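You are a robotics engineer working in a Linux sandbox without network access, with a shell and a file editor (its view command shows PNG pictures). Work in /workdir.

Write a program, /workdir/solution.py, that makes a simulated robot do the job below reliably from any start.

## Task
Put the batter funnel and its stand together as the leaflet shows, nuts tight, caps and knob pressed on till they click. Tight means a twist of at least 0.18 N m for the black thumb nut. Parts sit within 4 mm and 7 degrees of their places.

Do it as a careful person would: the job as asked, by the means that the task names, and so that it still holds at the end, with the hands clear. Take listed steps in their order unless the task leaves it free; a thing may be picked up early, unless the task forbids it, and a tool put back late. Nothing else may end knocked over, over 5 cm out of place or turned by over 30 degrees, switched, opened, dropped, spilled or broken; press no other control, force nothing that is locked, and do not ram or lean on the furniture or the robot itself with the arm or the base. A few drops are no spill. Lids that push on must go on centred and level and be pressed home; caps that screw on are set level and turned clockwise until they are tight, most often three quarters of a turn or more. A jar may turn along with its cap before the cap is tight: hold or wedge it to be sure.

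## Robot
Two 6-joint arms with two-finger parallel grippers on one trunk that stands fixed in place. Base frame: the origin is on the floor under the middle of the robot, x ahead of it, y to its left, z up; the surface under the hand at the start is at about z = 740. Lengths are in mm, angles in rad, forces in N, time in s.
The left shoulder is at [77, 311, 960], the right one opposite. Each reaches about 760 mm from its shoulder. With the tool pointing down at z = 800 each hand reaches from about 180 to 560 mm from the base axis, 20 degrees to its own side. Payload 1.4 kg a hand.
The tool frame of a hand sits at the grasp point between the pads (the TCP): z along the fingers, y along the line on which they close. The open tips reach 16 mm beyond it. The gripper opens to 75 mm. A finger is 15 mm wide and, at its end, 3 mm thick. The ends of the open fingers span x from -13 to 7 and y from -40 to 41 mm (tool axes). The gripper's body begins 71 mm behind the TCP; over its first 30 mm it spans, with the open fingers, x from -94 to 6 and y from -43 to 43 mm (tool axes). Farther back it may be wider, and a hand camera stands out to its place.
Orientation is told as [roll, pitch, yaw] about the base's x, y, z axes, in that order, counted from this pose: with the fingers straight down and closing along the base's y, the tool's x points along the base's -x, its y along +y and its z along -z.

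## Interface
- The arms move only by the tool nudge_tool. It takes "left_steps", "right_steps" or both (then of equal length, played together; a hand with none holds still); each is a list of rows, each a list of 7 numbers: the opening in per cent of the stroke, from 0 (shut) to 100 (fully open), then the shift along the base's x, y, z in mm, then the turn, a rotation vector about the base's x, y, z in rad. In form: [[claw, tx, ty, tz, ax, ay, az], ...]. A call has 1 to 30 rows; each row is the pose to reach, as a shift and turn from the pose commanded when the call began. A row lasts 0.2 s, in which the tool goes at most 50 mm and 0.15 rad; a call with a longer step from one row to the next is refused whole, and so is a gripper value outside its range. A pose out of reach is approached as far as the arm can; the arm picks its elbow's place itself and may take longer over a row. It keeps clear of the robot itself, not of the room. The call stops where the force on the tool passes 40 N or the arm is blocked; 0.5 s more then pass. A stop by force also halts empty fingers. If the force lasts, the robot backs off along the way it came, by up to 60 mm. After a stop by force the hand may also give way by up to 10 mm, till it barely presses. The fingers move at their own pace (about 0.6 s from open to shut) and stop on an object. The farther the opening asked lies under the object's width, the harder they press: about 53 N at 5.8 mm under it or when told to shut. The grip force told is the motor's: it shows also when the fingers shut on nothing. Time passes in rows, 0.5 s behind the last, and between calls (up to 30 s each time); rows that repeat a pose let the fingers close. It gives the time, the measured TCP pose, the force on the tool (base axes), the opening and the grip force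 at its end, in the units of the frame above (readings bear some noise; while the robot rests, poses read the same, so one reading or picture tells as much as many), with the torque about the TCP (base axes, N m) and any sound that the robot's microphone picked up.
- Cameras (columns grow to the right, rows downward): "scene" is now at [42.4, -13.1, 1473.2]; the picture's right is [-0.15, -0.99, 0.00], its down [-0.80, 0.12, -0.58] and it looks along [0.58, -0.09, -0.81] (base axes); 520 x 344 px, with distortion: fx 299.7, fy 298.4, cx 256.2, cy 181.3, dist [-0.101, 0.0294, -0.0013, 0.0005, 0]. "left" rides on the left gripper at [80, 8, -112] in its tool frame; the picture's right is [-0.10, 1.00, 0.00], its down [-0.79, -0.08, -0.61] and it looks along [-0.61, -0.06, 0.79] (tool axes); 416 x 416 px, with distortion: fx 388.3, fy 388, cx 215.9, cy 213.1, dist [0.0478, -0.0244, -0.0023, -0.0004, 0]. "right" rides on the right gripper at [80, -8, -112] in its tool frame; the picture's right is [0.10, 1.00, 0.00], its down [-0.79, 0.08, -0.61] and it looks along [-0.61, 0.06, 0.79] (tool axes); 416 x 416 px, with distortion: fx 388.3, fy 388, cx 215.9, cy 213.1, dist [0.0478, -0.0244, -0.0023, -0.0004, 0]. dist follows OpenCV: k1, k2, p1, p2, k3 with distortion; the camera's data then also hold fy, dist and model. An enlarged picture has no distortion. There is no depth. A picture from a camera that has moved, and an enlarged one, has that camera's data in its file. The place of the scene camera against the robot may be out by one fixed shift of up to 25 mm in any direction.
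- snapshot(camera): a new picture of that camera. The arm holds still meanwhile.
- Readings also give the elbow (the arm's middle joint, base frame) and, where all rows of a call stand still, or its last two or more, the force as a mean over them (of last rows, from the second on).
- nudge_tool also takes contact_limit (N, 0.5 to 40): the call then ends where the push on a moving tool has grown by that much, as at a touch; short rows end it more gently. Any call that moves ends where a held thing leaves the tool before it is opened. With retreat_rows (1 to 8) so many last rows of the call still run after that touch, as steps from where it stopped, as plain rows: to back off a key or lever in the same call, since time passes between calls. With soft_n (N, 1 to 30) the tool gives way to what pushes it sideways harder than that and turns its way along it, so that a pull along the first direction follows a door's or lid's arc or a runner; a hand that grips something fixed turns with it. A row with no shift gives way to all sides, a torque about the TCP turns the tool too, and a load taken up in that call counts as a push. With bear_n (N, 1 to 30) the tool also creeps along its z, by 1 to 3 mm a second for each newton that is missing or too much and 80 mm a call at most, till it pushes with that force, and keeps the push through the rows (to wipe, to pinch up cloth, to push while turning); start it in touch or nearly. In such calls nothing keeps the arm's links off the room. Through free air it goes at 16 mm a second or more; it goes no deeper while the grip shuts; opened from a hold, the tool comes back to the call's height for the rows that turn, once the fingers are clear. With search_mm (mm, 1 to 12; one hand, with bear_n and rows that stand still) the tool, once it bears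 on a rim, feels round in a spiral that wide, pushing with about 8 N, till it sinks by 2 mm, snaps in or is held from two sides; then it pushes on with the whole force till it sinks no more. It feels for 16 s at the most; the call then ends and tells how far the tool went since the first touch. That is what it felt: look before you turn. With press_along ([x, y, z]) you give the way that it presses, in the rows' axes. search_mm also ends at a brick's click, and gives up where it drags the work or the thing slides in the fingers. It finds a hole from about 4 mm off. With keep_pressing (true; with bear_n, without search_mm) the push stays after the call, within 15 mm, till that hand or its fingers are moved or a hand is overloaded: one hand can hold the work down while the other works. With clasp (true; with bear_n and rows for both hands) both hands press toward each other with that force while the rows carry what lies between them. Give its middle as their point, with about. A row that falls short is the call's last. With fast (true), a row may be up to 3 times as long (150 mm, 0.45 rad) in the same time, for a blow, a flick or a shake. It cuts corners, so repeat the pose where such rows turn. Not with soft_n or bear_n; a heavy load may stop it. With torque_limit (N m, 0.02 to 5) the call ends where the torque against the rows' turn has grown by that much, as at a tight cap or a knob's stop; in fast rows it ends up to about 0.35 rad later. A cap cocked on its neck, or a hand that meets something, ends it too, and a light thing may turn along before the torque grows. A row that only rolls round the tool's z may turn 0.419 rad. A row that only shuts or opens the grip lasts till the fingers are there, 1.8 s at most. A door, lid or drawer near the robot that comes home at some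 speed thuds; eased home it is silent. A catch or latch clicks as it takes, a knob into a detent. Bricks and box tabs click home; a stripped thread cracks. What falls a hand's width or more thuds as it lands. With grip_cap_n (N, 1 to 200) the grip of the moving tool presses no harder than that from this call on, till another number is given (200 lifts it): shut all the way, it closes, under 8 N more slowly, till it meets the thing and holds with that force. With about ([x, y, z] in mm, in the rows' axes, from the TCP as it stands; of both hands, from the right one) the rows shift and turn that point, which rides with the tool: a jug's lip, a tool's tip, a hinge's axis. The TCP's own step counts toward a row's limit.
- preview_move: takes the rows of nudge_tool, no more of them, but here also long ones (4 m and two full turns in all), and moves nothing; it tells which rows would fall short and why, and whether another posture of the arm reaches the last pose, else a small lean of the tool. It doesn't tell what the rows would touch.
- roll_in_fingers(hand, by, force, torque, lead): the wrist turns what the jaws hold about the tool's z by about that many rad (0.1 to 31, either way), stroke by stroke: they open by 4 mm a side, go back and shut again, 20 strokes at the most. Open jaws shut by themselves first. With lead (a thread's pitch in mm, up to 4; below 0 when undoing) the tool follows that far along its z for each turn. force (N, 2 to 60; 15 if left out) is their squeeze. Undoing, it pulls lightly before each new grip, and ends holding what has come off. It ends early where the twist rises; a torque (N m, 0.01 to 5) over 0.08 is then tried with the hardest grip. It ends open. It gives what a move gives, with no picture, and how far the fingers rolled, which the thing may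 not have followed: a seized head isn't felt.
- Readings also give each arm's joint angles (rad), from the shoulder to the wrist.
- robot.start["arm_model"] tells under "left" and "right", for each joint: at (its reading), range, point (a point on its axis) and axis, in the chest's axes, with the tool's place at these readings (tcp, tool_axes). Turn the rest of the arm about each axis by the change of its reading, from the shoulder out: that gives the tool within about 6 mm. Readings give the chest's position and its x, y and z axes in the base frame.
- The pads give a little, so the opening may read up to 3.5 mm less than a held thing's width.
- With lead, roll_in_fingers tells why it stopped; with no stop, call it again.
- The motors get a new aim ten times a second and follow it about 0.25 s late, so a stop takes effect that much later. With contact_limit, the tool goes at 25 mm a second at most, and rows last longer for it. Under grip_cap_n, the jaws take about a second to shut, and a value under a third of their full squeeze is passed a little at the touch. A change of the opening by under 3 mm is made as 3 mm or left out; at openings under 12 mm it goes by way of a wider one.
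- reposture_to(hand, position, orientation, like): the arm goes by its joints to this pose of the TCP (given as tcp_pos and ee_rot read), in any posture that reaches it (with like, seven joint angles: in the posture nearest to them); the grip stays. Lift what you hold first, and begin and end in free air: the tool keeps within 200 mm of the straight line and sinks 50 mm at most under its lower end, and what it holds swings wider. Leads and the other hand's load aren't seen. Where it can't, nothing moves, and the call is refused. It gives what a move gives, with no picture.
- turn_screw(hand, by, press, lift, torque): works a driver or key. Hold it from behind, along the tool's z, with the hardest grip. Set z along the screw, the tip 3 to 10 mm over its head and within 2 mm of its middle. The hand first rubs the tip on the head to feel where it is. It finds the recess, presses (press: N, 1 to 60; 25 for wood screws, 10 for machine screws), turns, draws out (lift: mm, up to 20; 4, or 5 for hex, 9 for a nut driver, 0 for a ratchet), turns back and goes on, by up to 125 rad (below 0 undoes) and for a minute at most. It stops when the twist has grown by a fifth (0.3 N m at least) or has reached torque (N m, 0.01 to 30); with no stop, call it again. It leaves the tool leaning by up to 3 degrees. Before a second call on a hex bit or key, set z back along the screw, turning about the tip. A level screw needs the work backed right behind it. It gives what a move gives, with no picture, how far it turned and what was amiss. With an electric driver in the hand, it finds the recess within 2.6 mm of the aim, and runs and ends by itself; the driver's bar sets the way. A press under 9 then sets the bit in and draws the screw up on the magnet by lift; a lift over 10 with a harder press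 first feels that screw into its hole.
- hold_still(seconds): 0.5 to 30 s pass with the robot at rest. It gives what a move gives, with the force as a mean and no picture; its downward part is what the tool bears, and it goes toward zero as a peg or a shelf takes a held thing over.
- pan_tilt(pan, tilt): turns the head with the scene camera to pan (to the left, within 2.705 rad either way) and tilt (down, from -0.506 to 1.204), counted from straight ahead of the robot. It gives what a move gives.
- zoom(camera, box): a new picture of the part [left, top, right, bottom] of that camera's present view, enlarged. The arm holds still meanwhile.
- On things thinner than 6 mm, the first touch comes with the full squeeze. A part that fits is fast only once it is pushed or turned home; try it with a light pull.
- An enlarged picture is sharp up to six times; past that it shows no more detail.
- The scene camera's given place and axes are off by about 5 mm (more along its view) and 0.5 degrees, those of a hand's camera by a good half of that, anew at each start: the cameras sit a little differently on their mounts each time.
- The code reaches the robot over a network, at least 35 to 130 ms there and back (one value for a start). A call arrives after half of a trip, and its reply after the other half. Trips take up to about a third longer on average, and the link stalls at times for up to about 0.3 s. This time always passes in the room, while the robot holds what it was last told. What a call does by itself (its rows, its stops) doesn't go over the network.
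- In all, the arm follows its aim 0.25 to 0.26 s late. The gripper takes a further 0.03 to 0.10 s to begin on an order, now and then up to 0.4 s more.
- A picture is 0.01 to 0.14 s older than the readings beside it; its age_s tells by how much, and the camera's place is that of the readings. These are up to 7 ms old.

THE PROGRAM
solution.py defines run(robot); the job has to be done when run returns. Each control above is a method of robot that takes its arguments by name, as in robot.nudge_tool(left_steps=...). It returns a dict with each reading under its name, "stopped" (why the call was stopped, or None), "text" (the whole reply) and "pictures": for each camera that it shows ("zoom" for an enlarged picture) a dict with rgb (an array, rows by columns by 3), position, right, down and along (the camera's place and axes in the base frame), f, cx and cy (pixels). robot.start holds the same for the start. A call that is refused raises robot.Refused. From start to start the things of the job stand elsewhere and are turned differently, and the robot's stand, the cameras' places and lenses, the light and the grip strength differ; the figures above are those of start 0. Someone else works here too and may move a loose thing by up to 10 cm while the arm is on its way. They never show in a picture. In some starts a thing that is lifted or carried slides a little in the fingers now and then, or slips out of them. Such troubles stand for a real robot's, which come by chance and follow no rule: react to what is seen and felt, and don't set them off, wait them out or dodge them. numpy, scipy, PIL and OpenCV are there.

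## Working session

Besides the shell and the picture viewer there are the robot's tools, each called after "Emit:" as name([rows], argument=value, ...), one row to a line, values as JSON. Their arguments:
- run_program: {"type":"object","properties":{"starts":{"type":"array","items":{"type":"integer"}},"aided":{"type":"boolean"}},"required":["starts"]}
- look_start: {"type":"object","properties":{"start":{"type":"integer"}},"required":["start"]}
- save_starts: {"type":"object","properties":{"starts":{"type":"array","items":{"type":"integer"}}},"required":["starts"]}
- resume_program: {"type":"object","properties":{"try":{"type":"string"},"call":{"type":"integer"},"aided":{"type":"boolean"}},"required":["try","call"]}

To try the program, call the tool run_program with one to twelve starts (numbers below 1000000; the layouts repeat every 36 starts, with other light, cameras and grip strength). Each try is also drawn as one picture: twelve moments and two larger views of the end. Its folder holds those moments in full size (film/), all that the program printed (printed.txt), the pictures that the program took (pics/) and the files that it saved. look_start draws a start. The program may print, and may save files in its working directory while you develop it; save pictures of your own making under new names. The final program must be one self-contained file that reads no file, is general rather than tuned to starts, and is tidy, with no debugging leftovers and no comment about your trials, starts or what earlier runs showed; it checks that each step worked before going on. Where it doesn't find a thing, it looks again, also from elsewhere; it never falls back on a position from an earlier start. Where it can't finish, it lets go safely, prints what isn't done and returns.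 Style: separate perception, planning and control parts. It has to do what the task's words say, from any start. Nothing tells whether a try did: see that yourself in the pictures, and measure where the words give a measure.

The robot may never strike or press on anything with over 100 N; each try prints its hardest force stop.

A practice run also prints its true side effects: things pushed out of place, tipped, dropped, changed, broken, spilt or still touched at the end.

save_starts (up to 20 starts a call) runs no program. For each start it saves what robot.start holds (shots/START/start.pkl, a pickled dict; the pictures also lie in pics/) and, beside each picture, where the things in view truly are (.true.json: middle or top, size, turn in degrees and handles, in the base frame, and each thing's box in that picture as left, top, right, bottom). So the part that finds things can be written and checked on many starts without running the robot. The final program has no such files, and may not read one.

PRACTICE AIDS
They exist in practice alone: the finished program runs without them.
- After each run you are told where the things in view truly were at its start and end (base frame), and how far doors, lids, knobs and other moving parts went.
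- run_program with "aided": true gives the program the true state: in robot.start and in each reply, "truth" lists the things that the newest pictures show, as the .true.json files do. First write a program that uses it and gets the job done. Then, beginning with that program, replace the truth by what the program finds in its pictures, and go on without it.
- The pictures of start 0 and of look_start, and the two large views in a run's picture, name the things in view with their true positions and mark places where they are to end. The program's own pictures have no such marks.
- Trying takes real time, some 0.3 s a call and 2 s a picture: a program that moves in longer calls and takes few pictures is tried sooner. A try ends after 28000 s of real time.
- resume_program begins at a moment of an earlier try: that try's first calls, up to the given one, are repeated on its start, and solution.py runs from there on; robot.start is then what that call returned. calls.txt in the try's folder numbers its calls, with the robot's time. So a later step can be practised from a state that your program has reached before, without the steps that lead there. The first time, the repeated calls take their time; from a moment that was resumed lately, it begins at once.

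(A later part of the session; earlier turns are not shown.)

View /workdir/pics/a.png

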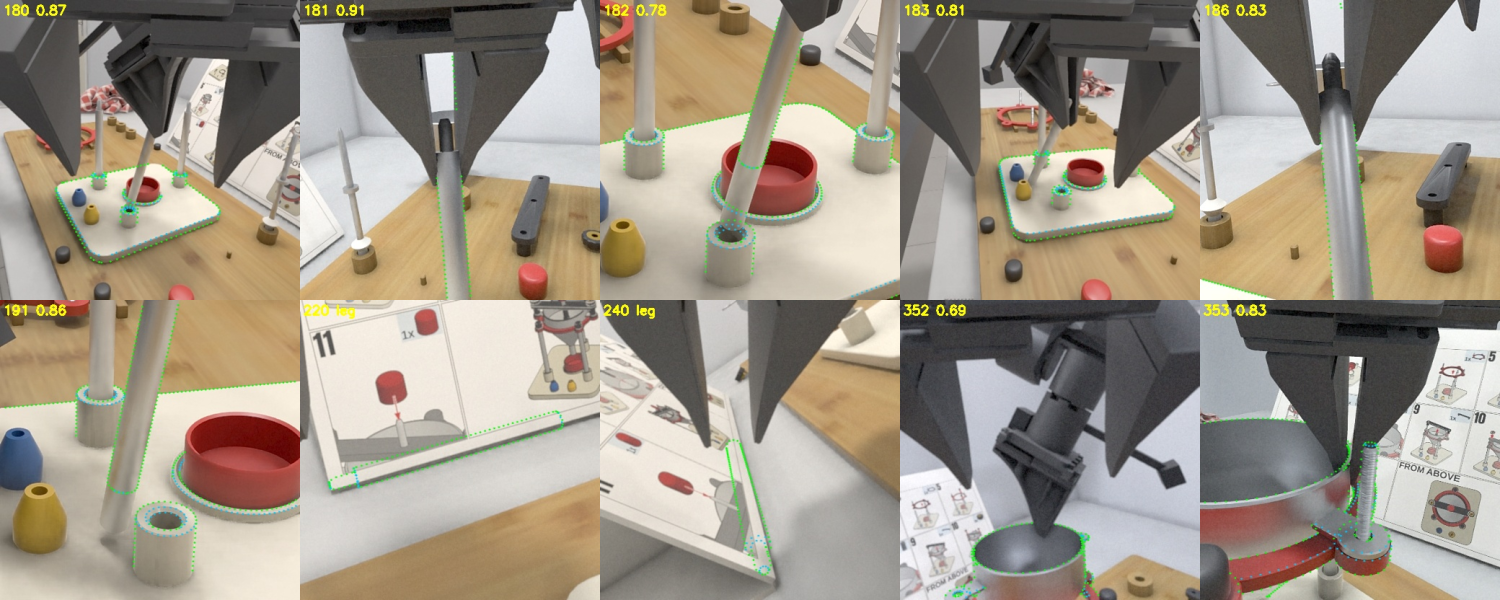

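```bash
cd /workdir; wc -l src/*.py; cat src/j_job.py
```

```text
   262 src/a_geometry.py
   280 src/b_shapes.py
    90 src/c_kinematics.py
   170 src/d_belief.py
   253 src/e_matching.py
   413 src/f_finding.py
   308 src/g_scene.py
   410 src/h_planning.py
   292 src/i_control.py
   689 src/j_job.py
  3167 total
# ======================================================================================
# Control: getting the bearings and finding the parts
# ======================================================================================

PARKED = {"left": np.array([0.75, 0.0, 1.62, 1.23, 0, 0]), "right": np.array([-0.75, 0.0, 1.62, 1.23, 0, 0])}


class Scout:
    """Moves the arms about by free ways, and takes the cameras to where there is something to learn."""

    def __init__(self, robot):
        self.rig = Rig(robot)
        self.scene = Scene(self.rig)

    def room(self, hand, wider=0.0, others_way=(), opened=False):
        """What the hand has to keep clear of, the other arm among it, now and at the poses of its way."""
        other = self.rig.other(hand)
        q = np.array([other.tool.q, *(other.tool.joints_for(T) for T in others_way)])
        centres, radii = arm_balls(other.tool, q[joint_room(q) > -0.5], other.balls())
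        balls = hand_balls(round(FULL_OPENING)) if opened else hand.balls()
        return Room(hand.tool, balls + [0, 0, 0, wider], self.scene.obstacles(),
                    (np.vstack(centres), np.tile(radii, len(centres))), [self.scene.clutter()])

    def try_to_go(self, hand, q, wider=0.0, opening=None):
        """Go to these joint angles if there is a free way. Fingers that are to open further do so only there."""
        corners = self.room(hand, wider).route(q)
        if corners is None:
            return False
        opening = hand.opening if opening is None else opening
        hand.opening = min(hand.opening, opening)
        hand.travel_through(corners)
        if opening > hand.opening:
            hand.open(opening)
        return True

    def park(self, *hands):
        for hand in (*hands, *hands):
            if np.abs(hand.tool.q - PARKED[hand.side]).max() > 0.1:
                self.try_to_go(hand, PARKED[hand.side])

    def find_way(self, hand, q, then=(), opening=None):
        """As try_to_go, but the other arm makes room for these joint angles and for the poses that follow."""
        if not joint_room(q) > 0:
            return False
        room, ahead = self.room(hand), np.nan_to_num([q, *(hand.tool.joints_for(T) for T in then)])
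        apart = gaps_between(*arm_balls(hand.tool, ahead, room.balls), *room.other).min() > 35
        if apart and self.try_to_go(hand, q, opening=opening):
            return True
        self.park(self.rig.other(hand))
        return self.try_to_go(hand, q, opening=opening)

    def go(self, hand, T, then=(), opening=None):
        if not self.find_way(hand, hand.tool.joints_for(T), then, opening):
            raise Trouble(f"the {hand.side} arm has no free way")

    def prepare(self):
        """Find the board, the parts and the errors of cameras and arms."""
        rig, scene = self.rig, self.scene
        for hand in rig.hands:
            tips = Body(rig.belief, OPEN_FINGERTIPS, np.eye(4), FIXED, hand.tool)
            hand.travel_through([PARKED[hand.side]])
            scene.look(hand, [tips]).accept(0.35)
        if not any(self.find_plate(pan, tilt) for pan, tilt in ((0.0, 1.1), (0.2, 1.0), (-0.2, 1.0), (0.0, 1.2))):
            raise Trouble("the board with the foot plate isn't in sight")
        scene.leaflet.at = find_leaflet(rig.picture())
        scene.survey()
        for hand in rig.hands:
            self.calibrate(hand)
        self.explore(KINDS.values())

    def find_plate(self, pan, tilt):
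        rig, scene = self.rig, self.scene
        board = find_board(rig.turn_head(pan, tilt))
        if board is None:
            return False
        rig.base.reset(inverse(board), spread([15, 15, 3], [0.002, 0.002, 0.03]))
        return all(scene.look(rig, [scene.plate, scene.board], points).accept()
                   for points in (None, apply(scene.plate.T, PLATE.corners)))

    def calibrate(self, hand):
        """Learn the arm's errors from views of the plate in varied postures."""
        plate = self.scene.plate
        tools, q = camera_poses(hand.tool, hand.camera.value, plate.T[:3, 3], (300, 380, 460), (-0.2, 0.2, 0.6))
        self.park(self.rig.other(hand))
        q = q[(self.room(hand, 25).gaps(q) > 20) & (np.abs(q[:, 5]) < 1.6) & (tools[:, 2, 3] > 880)]
        seen = []
        for _ in range(9):
            if len(q) and len(seen) < 5:
                goal = q[cdist(q, seen).min(1).argmax() if seen else np.abs(q[:, 4:]).sum(1).argmin()]
                wider = 25.0 if len(seen) < 2 else 5.0
                if self.try_to_go(hand, goal, wider) and self.scene.look(hand, [plate]).accept(0.5):
                    seen.append(goal)
                q = q[np.abs(q - goal).max(1) > 0.2]
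        if len(seen) < 3:
            raise Trouble(f"the {hand.side} camera doesn't find the plate")

    def peer(self, points, bodies, favourite=None):
        """Bring a hand's camera to where it sees these points past the bodies. Returns that hand, or None."""
        views = [(worth + 0.1 * (hand is favourite), hand, q) for hand in self.rig.hands
                 for worth, q in open_views(hand, self.room(hand, opened=True), points, bodies)]
        for _, hand, q in sorted(views, key=lambda view: -view[0])[:3]:
            self.park(self.rig.other(hand))
            if self.try_to_go(hand, q, opening=FULL_OPENING):
                return hand
        return None

    def explore(self, kinds):
        """While parts of these kinds are missing, look for them with the hands' cameras."""
        scene = self.scene
        hints = [(kind, spot) for _, kind, spot in sorted(scene.hints, key=lambda hint: -hint[0])
                 if kind in kinds and scene.missing(kind)]
        sweep = [(None, np.array([x, y, BOARD_Z])) for x in (-190, 190, 0) for y in (-90, 90, 270, 450, -270, -450)]
        seen = []
        for hinted, focus in hints[:3] + sweep:
            if any(map(scene.missing, kinds)) and all(np.linalg.norm(focus - other) > 50 for other in seen):
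                seen.append(focus)
                hand = self.peer(focus + [(x, y, 3) for x in (-15, 15) for y in (-70, 0, 70)], scene.obstacles())
                if hand is not None:
                    scene.scan(hand, [zoom_box(hand.view(), focus, 120)])
                    if scene.missing(hinted):
                        scene.try_spots(hand, hinted, [(1, focus)])

    def study(self, part, favourite=None):
        """Check from the best side how a loose part and its neighbours lie. Returns whether a camera got there."""
        scene = self.scene
        hand = self.peer(part.points, scene.obstacles(part), favourite)
        for other in scene.known() if hand else []:
            near = other.state == "loose" and np.linalg.norm(other.middle - part.middle) < 60
            if other is part or near and scene.in_sight(other, hand.camera.T[:3, 3]):
                scene.inspect(hand, other)
        return hand is not None

    def search(self, kinds):
        self.park(*self.rig.hands)
        self.scene.survey()
        self.explore(kinds)

    def find(self, kind):
        """The loose parts of a kind. The large parts have to be known too, as they stand in the way."""
        scene = self.scene
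        scene.recheck([p for p in scene.known() if p.state == "loose" and (p.kind is kind or p.kind.large)])
        wanted = [k for k in KINDS.values() if k.large or k is kind]
        if any(map(scene.missing, wanted)):
            self.search(wanted)
        if not scene.loose(kind):
            scene.refuted = []
            raise Lost("it is nowhere to be seen")
        return scene.loose(kind)


# ======================================================================================
# Control: taking parts up and setting them down
# ======================================================================================


class Porter(Scout):
    """Takes parts up, if need be by way of stopovers on the board, till a hand holds them as their place needs."""

    def reach(self, hand, part, grips, T, bodies=None, **options):
        return Reach(hand.tool, part.kind, grips, T, self.scene.floors, bodies or self.scene.obstacles(part), **options)

    def ways(self, parts, place, grips, with_stopovers, caution):
        """For each part: the cost of the best way to the place, its first move and the stopover where that ends."""
        firm = place.finish == "click"
        usable = (grips.pitch > -0.4) & (grips.pitch < (1.1 if firm else 1.7))
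        awkward = np.where(usable, 1.5 * np.abs(grips.pitch - place.pitch), np.inf)

        def stop(part, T, leeway=0.0, **options):
            reaches = [self.reach(hand, part, grips, T, caution=caution, **options) for hand in self.rig.hands]
            return Stop(reaches, T, leeway)

        home = moved(self.scene.target(place), -place.headroom * EZ)
        goal = stop(parts[0], home, lift=place.clear + place.headroom, extra=awkward, firm=firm)
        stopovers = [stop(parts[0], *rest) for rest in resting_places(self.scene, parts[0])] if with_stopovers else []
        for part in parts:
            start = stop(part, part.T, extra=part.distrust(grips))
            cost, hand, tool, first = cheapest_way(start, stopovers, goal, grips.row)
            if hand is not None:
                yield cost, part, self.rig.hands[hand], tool, None if first is goal else first

    def plan(self, parts, place):
        """The part to take, the hand and the tool's pose for it, and where to rest it if it can't go straight home."""
        for grips, with_stopovers, caution in levels_of_care(parts[0].kind):
            ways = list(self.ways(parts, place, grips, with_stopovers, caution))
            if ways:
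                cost, part, hand, tool, stopover = min(ways, key=lambda way: way[0])
                trace('plan', part.kind.name, hand.side, cost, np.degrees(np.arccos(-tool[2, 2])).round(), grips.opening, caution, stopover is None, part.middle, np.degrees(np.arccos(part.T[2, 2].clip(-1, 1))).round())  #DEV
                hand.get_ready(grips)
                return part, hand, tool, [(stopover.T, stopover.leeway)] if stopover else []
        return None

    def plan_rescue(self, parts):
        """The like for getting a small part out of a tight spot with any grip, and resting it where there is room."""
        for part in parts:
            for grips in rescue_grips(part.kind):
                reaches = [self.reach(hand, part, grips, part.T, extra=part.distrust(grips), caution=0.7)
                           for hand in self.rig.hands]
                options = [(reach.best(), reach.least.min(), hand) for reach, hand in zip(reaches, self.rig.hands)]
                tool, _, hand = min(options, key=lambda option: option[1])
                if tool is not None:
                    trace('plan rescue', part.kind.name, hand.side, grips.opening, np.degrees(np.arccos(-tool[2, 2])).round(), part.middle)  #DEV
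                    hand.get_ready(grips)
                    return part, hand, tool, [rest for rest in resting_places(self.scene, part) if rest[0][2, 2] > 0.9]
            part.tried.clear()
        raise Trouble("no hand can bring it to its place")

    def will_be_barred(self, part):
        """Whether the stand, built up to where this part comes in, will leave no good grip on it."""
        bodies = self.scene.obstacles_to_come(part)
        return all(self.reach(hand, part, grips_for(part.kind, spare), part.T, bodies, caution=1.2).best() is None
                   for spare in (14.0, 7.0) for hand in self.rig.hands)

    def candidates(self, place):
        """The loose parts that can fill a place. One that lies askew at the place has to be taken first."""
        parts = self.find(KINDS[place.kind])
        return [part for part in parts if np.linalg.norm(self.scene.error(part, place)[:3]) < 20] or parts

    def fetch(self, place):
        """Get a part for this place into a hand, and return that hand."""
        for _ in range(8):
            parts = self.candidates(place)
            plan = self.plan(parts, place)
            if plan is None:
                for part in parts:
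                    self.study(part)
                parts = self.candidates(place)
                plan = self.plan(parts, place) or self.plan_rescue(parts)
            part, hand, tool, rests = plan
            if self.pick(hand, part, tool):
                if not rests:
                    return hand
                self.set_down(hand, rests)
        raise Trouble("it can't be taken as its place needs")

    def approach(self, hand, tool):
        self.go(hand, way_out(tool)[-1], [tool], hand.span)

    def pick(self, hand, part, tool):
        """Look at the part from close by and take it. Returns False if it lies otherwise than was planned for."""
        kind, planned, grip = part.kind, part.T, inverse(part.T) @ tool
        hidden = not kind.large and not self.scene.in_sight(part, apply(way_out(tool)[-1], hand.camera.value[:3, 3]))
        studied = hidden and self.study(part, hand)
        if not studied:
            self.approach(hand, tool)
            self.scene.inspect(hand, part)
        if part.state != "loose":
            raise Trouble("it isn't where it was seen")
        T = kind.aligned(part.T, planned)
        check = self.reach(hand, part, grips_like(grip, hand.span), T, caution=0.3).is_free(0, 0)
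        if not check or angle_between(T[:3, 2], planned[:3, 2]) > 0.25 or np.linalg.norm((T @ grip - tool)[:3, 3]) > 15:
            return False
        if studied:
            self.approach(hand, T @ grip)
        hand.slide(way_out(T @ grip)[3:0:-1])
        hand.steer(way_out(T @ grip)[1], PAD, 25, 1.2)
        fit = self.scene.look(hand, [part], part.corners, 8, part.play([4, 4, 0.5], 0.02))
        if not fit.accept(0.3) and fit.length > 25:
            self.back_off(hand)
            raise Trouble("it has gone from between the fingers")
        tool = roomiest(kind.aligned(part.T, T) @ grip, hand.span, self.scene.obstacles())
        hand.steer(moved(tool, 10 * EZ), PAD, 25, 1.2)
        hand.slide([moved(tool, 2 * EZ)], 5, free=False)
        hand.steer(tool, PAD, 25, 1.0, 2)
        if np.linalg.norm(hand.offset(tool, PAD)[:3]) > 6:
            part.tried.append(grip)
            hand.relax()
            self.back_off(hand)
            raise Trouble("the fingers don't get round it")
        hand.shut(kind.squeeze)
        trace('grip', hand.width, self.rig.reply[hand.side + '_gripper_force'])  #DEV
        hand.load, hand.grip, part.state, part.sightings = part, grip, "held", []
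        part.hand_over(hand.tool, part.play(1.0, 0.03, about=apply(inverse(part.T) @ tool, PAD)))
        part.value = moved(part.value, -apply(inverse(hand.T) @ tool, PAD)[1] * EY)
< truncated lines 286-402 >
...h(hand, part, grips, moved(scene.target(place), low * EZ), lift=place.clear - low, caution=0.3,
                          firm=place.finish == "click").best()
        if tool is None:
            part.tried.append(hand.grip)
            self.set_down(hand)
            raise Trouble("this grip doesn't reach its place")
        self.go(hand, moved(tool, (place.clear - low) * EZ), [tool])
        if part.T[2, 2] < 0:
            part.reset(part.T @ part.kind.symmetries[-1], FIXED, hand.tool)
        eyes = self.watch(hand, part, place, way_out(tool)[::2])
        if not self.sight_load(hand, eyes, place, 1.0):
            raise Trouble("it can't be made out in the fingers")
        if part.shape is FUNNEL and not scene.check_ears(eyes[-1], part):
            raise Trouble("its ears point elsewhere")
        return eyes

    def over(self, part, place, height, aside=(0, 0)):
        """The tool's pose that has the held part this high over its place."""
        return moved(self.scene.target(place, part), [*aside, height]) @ inverse(part.value)

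    def insert(self, hand, place, eyes):
        """Lower the held part until it is engaged and goes no further."""
        part, depth = hand.load, min(place.entry - place.stop, 6.0)
        for aside in ASIDE:
            hand.slide([self.over(part, place, place.entry + 8)], free=False)
            hand.steer(self.over(part, place, place.entry + 6), apply(part.value, place.tip), place.lever, 1.2, 3)
            self.sight_load(hand, eyes, place, 0.3)
            hand.steer(self.over(part, place, place.entry + 2.5, aside), apply(part.value, place.tip), place.lever, 0.6)
            hand.slide([self.over(part, place, place.entry - depth - 2, aside)], 2.5, free=False)
            trace('entered', self.scene.error(part, place))  #DEV
            if self.scene.error(part, place)[2] < place.entry - depth / 2:
                for push in (2, 5, 8):
                    hand.slide([self.over(part, place, place.stop - push)], 6, free=False)
                    self.sight_load(hand, eyes, place, 0.4)
                    trace('down', self.scene.error(part, place), self.rig.reply[hand.side + '_wrist_force'])  #DEV
                    if self.rig.clicked or self.scene.error(part, place)[2] < place.stop + 2:
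                        return
        hand.slide([self.over(part, place, place.clear)], free=False)
        raise Trouble("it doesn't go in")

    def pressing_pose(self, part):
        """The hand, its pose and its point for pressing with shut fingertips on a part's top."""
        top, options = apply(part.T, part.shape.high * EZ), []
        heading, pitch = combinations(np.arange(18) * np.pi / 9, np.arange(0.1, 1.1, 0.1))
        R, tip = tool_axes(heading, pitch), np.array([FINGER_BACK - 1, 0, 16])
        tools = pose(R, top - R @ tip)
        for hand in self.rig.hands:
            q = hand.tool.rough_joints_for(way_out(tools)[[0, -1]])
            room = Room(hand.tool, hand_balls(0), self.scene.obstacles(part))
            options += [(strain(q[:, k], 0.1).mean() + softness(q[0, k]) / 2, hand, tools[k])
                        for k in np.flatnonzero(joint_room(q).min(0) > 0.1) if room.gaps(q[:, k]).min() > 5]
        if not options:
            raise Trouble("no hand has room to press on it")
        return *min(options, key=lambda option: option[0])[1:], tip

    def click(self, place):
        """If the part hasn't clicked yet, press on its top with shut fingertips, a little against its lean."""
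        if self.rig.clicked:
            return
        part = self.scene.fitted[place.name]
        hand, tool, tip = self.pressing_pose(part)
        self.go(hand, way_out(tool)[-1], [tool], 30.0)
        eyes = self.watch(hand, part, place, [tool])
        for force, rocking in ((28, 0), (33, 3), (36, 5)):
            self.verify(eyes, part, place, place.stop, 0.35)
            top = apply(part.T, part.shape.high * EZ) - 20 * part.T[:3, 2] * [1, 1, 0]
            hand.shut(50)
            if hand.land(moved(tool, top - apply(tool, tip)), tip):
                hand.press(force, tip, rocking)
                trace('press', force, self.rig.clicked, self.rig.reply[hand.side + '_wrist_force'])  #DEV
            hand.slide([moved(hand.T, 8 * EZ)])
            hand.opening = 30.0
            self.back_off(hand)
            if self.rig.clicked:
                return
        raise Trouble("it doesn't click")

    def turning_arc(self, part, place):
        """The hand that can turn a nut farthest in one stroke, and the tool's poses in it, told from its place."""
        grips, home = turning_grips(part.kind), pose(p=self.scene.target(place)[:3, 3])
        reaches = [(hand, self.reach(hand, part, grips, home, lift=10.0)) for hand in self.rig.hands]
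        options = [(hand, reach.arc(grip), pitch) for hand, reach in reaches for grip, pitch in enumerate(grips.pitch)]
        hand, arc, _ = max(options, key=lambda option: len(option[1]) - abs(option[2] - 0.7))
        if len(arc) < 4:
            raise Trouble("no hand has room to turn it")
        trace('arc', hand.side, len(arc), _)  #DEV
        hand.get_ready(grips)
        return hand, inverse(home) @ arc

    def stroke(self, hand, arc, firmly):
        """Grip the nut and turn it along the arc. Returns whether it resisted."""
        hand.steer(arc[0], PAD, 25, 1.2, 3, heights=0.7)
        hand.shut(50 if firmly else 18)
        if not hand.holds:
            raise Trouble("the fingers missed it")
        before, count = hand.torque[2], 9 if firmly else 2
        path = [hand.tool.joints_for(moved(between(a, b, k / count), -1 * EZ))
                for a, b in zip(arc, arc[1:]) for k in range(1, count + 1)]
        stopped = hand.follow(path, False, expected="torque", torque_limit=0.25 if firmly else 0.12)
        resisted = stopped or hand.torque[2] - before > 0.26
        trace('stroke', firmly, len(arc), resisted, hand.torque[2] - before, hand.width, self.rig.reply[hand.side + '_wrist_force'])  #DEV
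        hand.open(hand.span)
        return resisted

    def screw(self, place):
        """Turn a nut that sits on its stud, stroke by stroke, till it has twice withstood a firm twist."""
        part, scene = self.scene.fitted[place.name], self.scene
        hand, arc = self.turning_arc(part, place)

        def round_nut():
            return moved(arc, [*part.middle[:2], scene.target(place)[2, 3]])

        self.park(self.rig.other(hand))
        self.go(hand, way_out(round_nut()[0])[2], round_nut(), hand.span)
        resisted, tight = False, 0
        for count in range(60):
            firmly = resisted or count > 30 and count % 3 == 0
            first, steps = ((len(arc) - 4) // 2, 4) if firmly else (0, len(arc))
            here = (arc[:, :3, :3] * hand.T[:3, :3]).sum((1, 2)).argmax()
            hand.slide(round_nut()[np.linspace(here, first, abs(here - first) + 1, dtype=int)], 30)
            scene.sway(place, 0.5)
            part.loosen(part.play([0.2, 0.2, 0.5], 0.003))
            self.sight([hand], part, place)
            resisted = self.stroke(hand, round_nut()[first:first + steps], firmly)
            tight = tight + 1 if resisted and firmly else 0
            part.value = moved(part.value, -np.clip(scene.error(part, place)[2], 0, steps / 24) * EZ)
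            trace('nut', count, self.scene.error(part, place))  #DEV
            if tight == 2:
                self.back_off(hand)
                return self.verify([hand, self.rig], part, place, -1.5)
        raise Trouble("it doesn't get tight")

    def verify(self, eyes, part, place, height, lean=0.15):
        """Check that a part that has been let go sits at its place, at most so high. Returns its height there."""
        part.loosen(part.play(1.0, 0.02, about=place.tip))
        self.scene.sway(place, 0.5)
        if not self.sight(eyes, part, place, part.play(5.0, 0.15)):
            raise Gone("it isn't seen at its place")
        error = self.scene.error(part, place)
        trace('verify', place.name, error)  #DEV
        aside, above, turn = np.hypot(*error[:2]), *error[2:]
        if aside > 3.5 + 8 * turn or above + place.lever * turn > height + 3.5 or turn > lean:
            raise Trouble("it doesn't sit right")
        return above

    def reconsider(self, place):
        """Look from two new sides at a part that was left at its place, and return how high it sits.

        If it lies askew or has gone, it no longer counts as fitted, and the height is infinite.
        """
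        scene, part = self.scene, self.scene.fitted[place.name]
        self.park(*self.rig.hands)
        eyes = list(dict.fromkeys(self.watch(hand, part, place, [])[1] for hand in self.rig.hands))
        state = "missing"
        for start in (moved(scene.target(place, part), place.stop / 2 * EZ), part.T):
            if state == "missing":
                part.reset(start, part.play(1.5, 0.03, about=place.tip), scene.fitted[place.carrier])
                try:
                    return self.verify(eyes, part, place, place.stop + 1, 0.3 if place.finish == "click" else 0.15)
                except Trouble as trouble:
                    state = "missing" if isinstance(trouble, Gone) else "loose"
        scene.fitted.pop(place.name).state = state
        return np.inf

    def seat(self, place):
        """Bring a part to its place and let it go there. One that has clicked on is never lifted again."""
        hand = next((hand for hand in self.rig.hands if hand.load), None)
        if hand is None:
            hand, self.rig.clicked = self.fetch(place), False
        part, eyes = hand.load, []
        if not self.rig.clicked:
            eyes = self.bring(hand, place)
            self.insert(hand, place, eyes)
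        for force in (17, 26, 32):
            if place.finish == "click" and not self.rig.clicked:
                hand.press(force, apply(part.value, part.shape.middle))
                trace('press', force, self.rig.clicked, self.rig.reply[hand.side + '_wrist_force'])  #DEV
        self.let_go(hand, leave=False)
        self.scene.install(part, place)
        self.back_off(hand)
        if not self.rig.clicked:
            self.verify(eyes, part, place, place.stop)


# ======================================================================================
# The job
# ======================================================================================


ATTEMPTS, SEARCHES = 12, 3
# A fit or a plan that comes out empty is a setback like any other: the next attempt starts from new pictures.
SETBACKS = (Trouble, IndexError, ValueError, cv2.error)


class Job(Fitter):
    def __init__(self, robot):
        super().__init__(robot)
        self.done = []

    def report(self, news):
        print(f"{self.rig.reply['time_s']:.0f} s  {news}")

    def recover(self, keep_load):
        """After a trouble: find out what the hands still hold, and get them clear."""
        for hand in self.rig.hands:
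            part = hand.load
            if part is None and hand.opening == 0:
                hand.open(hand.span)
            elif part is not None and not hand.holds:
                self.let_go(hand)
                part.state = "missing"
            elif part is not None and not keep_load:
                self.set_down(hand)

    def clear_site(self):
        """Have a close look at small parts in tight spots, and move them into the open while they can be got at."""
        scene, rounds = self.scene, dict.fromkeys(self.scene.parts, 0)
        while True:
            small = (p for p in scene.known() if not p.kind.large and rounds[p] < 6)
            part = next(filter(self.will_be_barred, small), None)
            if part is None:
                return
            rounds[part] += 1
            try:
                self.recover(keep_load=False)
                if rounds[part] % 3 == 1:
                    self.study(part)
                elif part.state == "loose":
                    part, hand, tool, rests = self.plan_rescue([part])
                    if self.pick(hand, part, tool):
                        self.set_down(hand, rests)
            except SETBACKS as trouble:
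                self.report(f"{part.kind.name}: {trouble}")
                trace('TROUBLE', part.kind.name, trouble)  #DEV
            if part.state == "missing":
                with suppress(*SETBACKS):
                    self.search([part.kind])

    def complete(self, place):
        """Fit a part, and try again after each trouble from where the work then stands."""
        self.rig.clicked, searches = False, 0
        for attempt in range(ATTEMPTS):
            try:
                self.recover(keep_load=attempt % 2 == 1 or self.rig.clicked)
                if place.name in self.scene.fitted and not self.rig.clicked:
                    self.reconsider(place)
                if place.name not in self.scene.fitted:
                    self.seat(place)
                if place.finish != "rest":
                    (self.click if place.finish == "click" else self.screw)(place)
                self.done.append(place)
                self.report(f"{place.name}: fitted")
                return
            except SETBACKS as trouble:
                self.report(f"{place.name}: {trouble}")
                trace('TROUBLE', place.name, trouble)  #DEV
                searches += isinstance(trouble, Lost)
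            if searches == SEARCHES:
                break
        raise Trouble(f"the {place.name} can't be fitted")

    def mend(self):
        """Put back the caps or the knob that were heard to pop off: those that are gone first, then the highest."""
        heights = {place: self.reconsider(place) for place in self.done if place.finish == "click"}
        popped, self.rig.popped = self.rig.popped, 0
        for place in sorted(heights, key=heights.get, reverse=True):
            self.rig.clicked = False
            if heights[place] == np.inf:
                self.done.remove(place)
                self.complete(place)
            elif popped > 0:
                with suppress(*SETBACKS):
                    self.click(place)
            popped -= self.rig.clicked
        if popped > 0 or self.rig.popped:
            raise Trouble("a cap has popped off and doesn't click on again")

    def finish(self):
        """Let go safely of what is still held, and take the hands away."""
        for hand in self.rig.hands:
            with suppress(*SETBACKS):
                self.recover(keep_load=False)
            with suppress(*SETBACKS):
                self.park(hand)


def run(robot):
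    job = Job(robot)
    try:
        job.prepare()
        job.clear_site()
        for place in PLACES:
            job.complete(place)
            if job.rig.popped:
                job.mend()
    except SETBACKS as trouble:
        print(f"Stopped: {trouble}. Not done: " + ", ".join(p.name for p in PLACES if p not in job.done))
    else:
        print("The funnel and its stand are put together.")
    job.finish()
```

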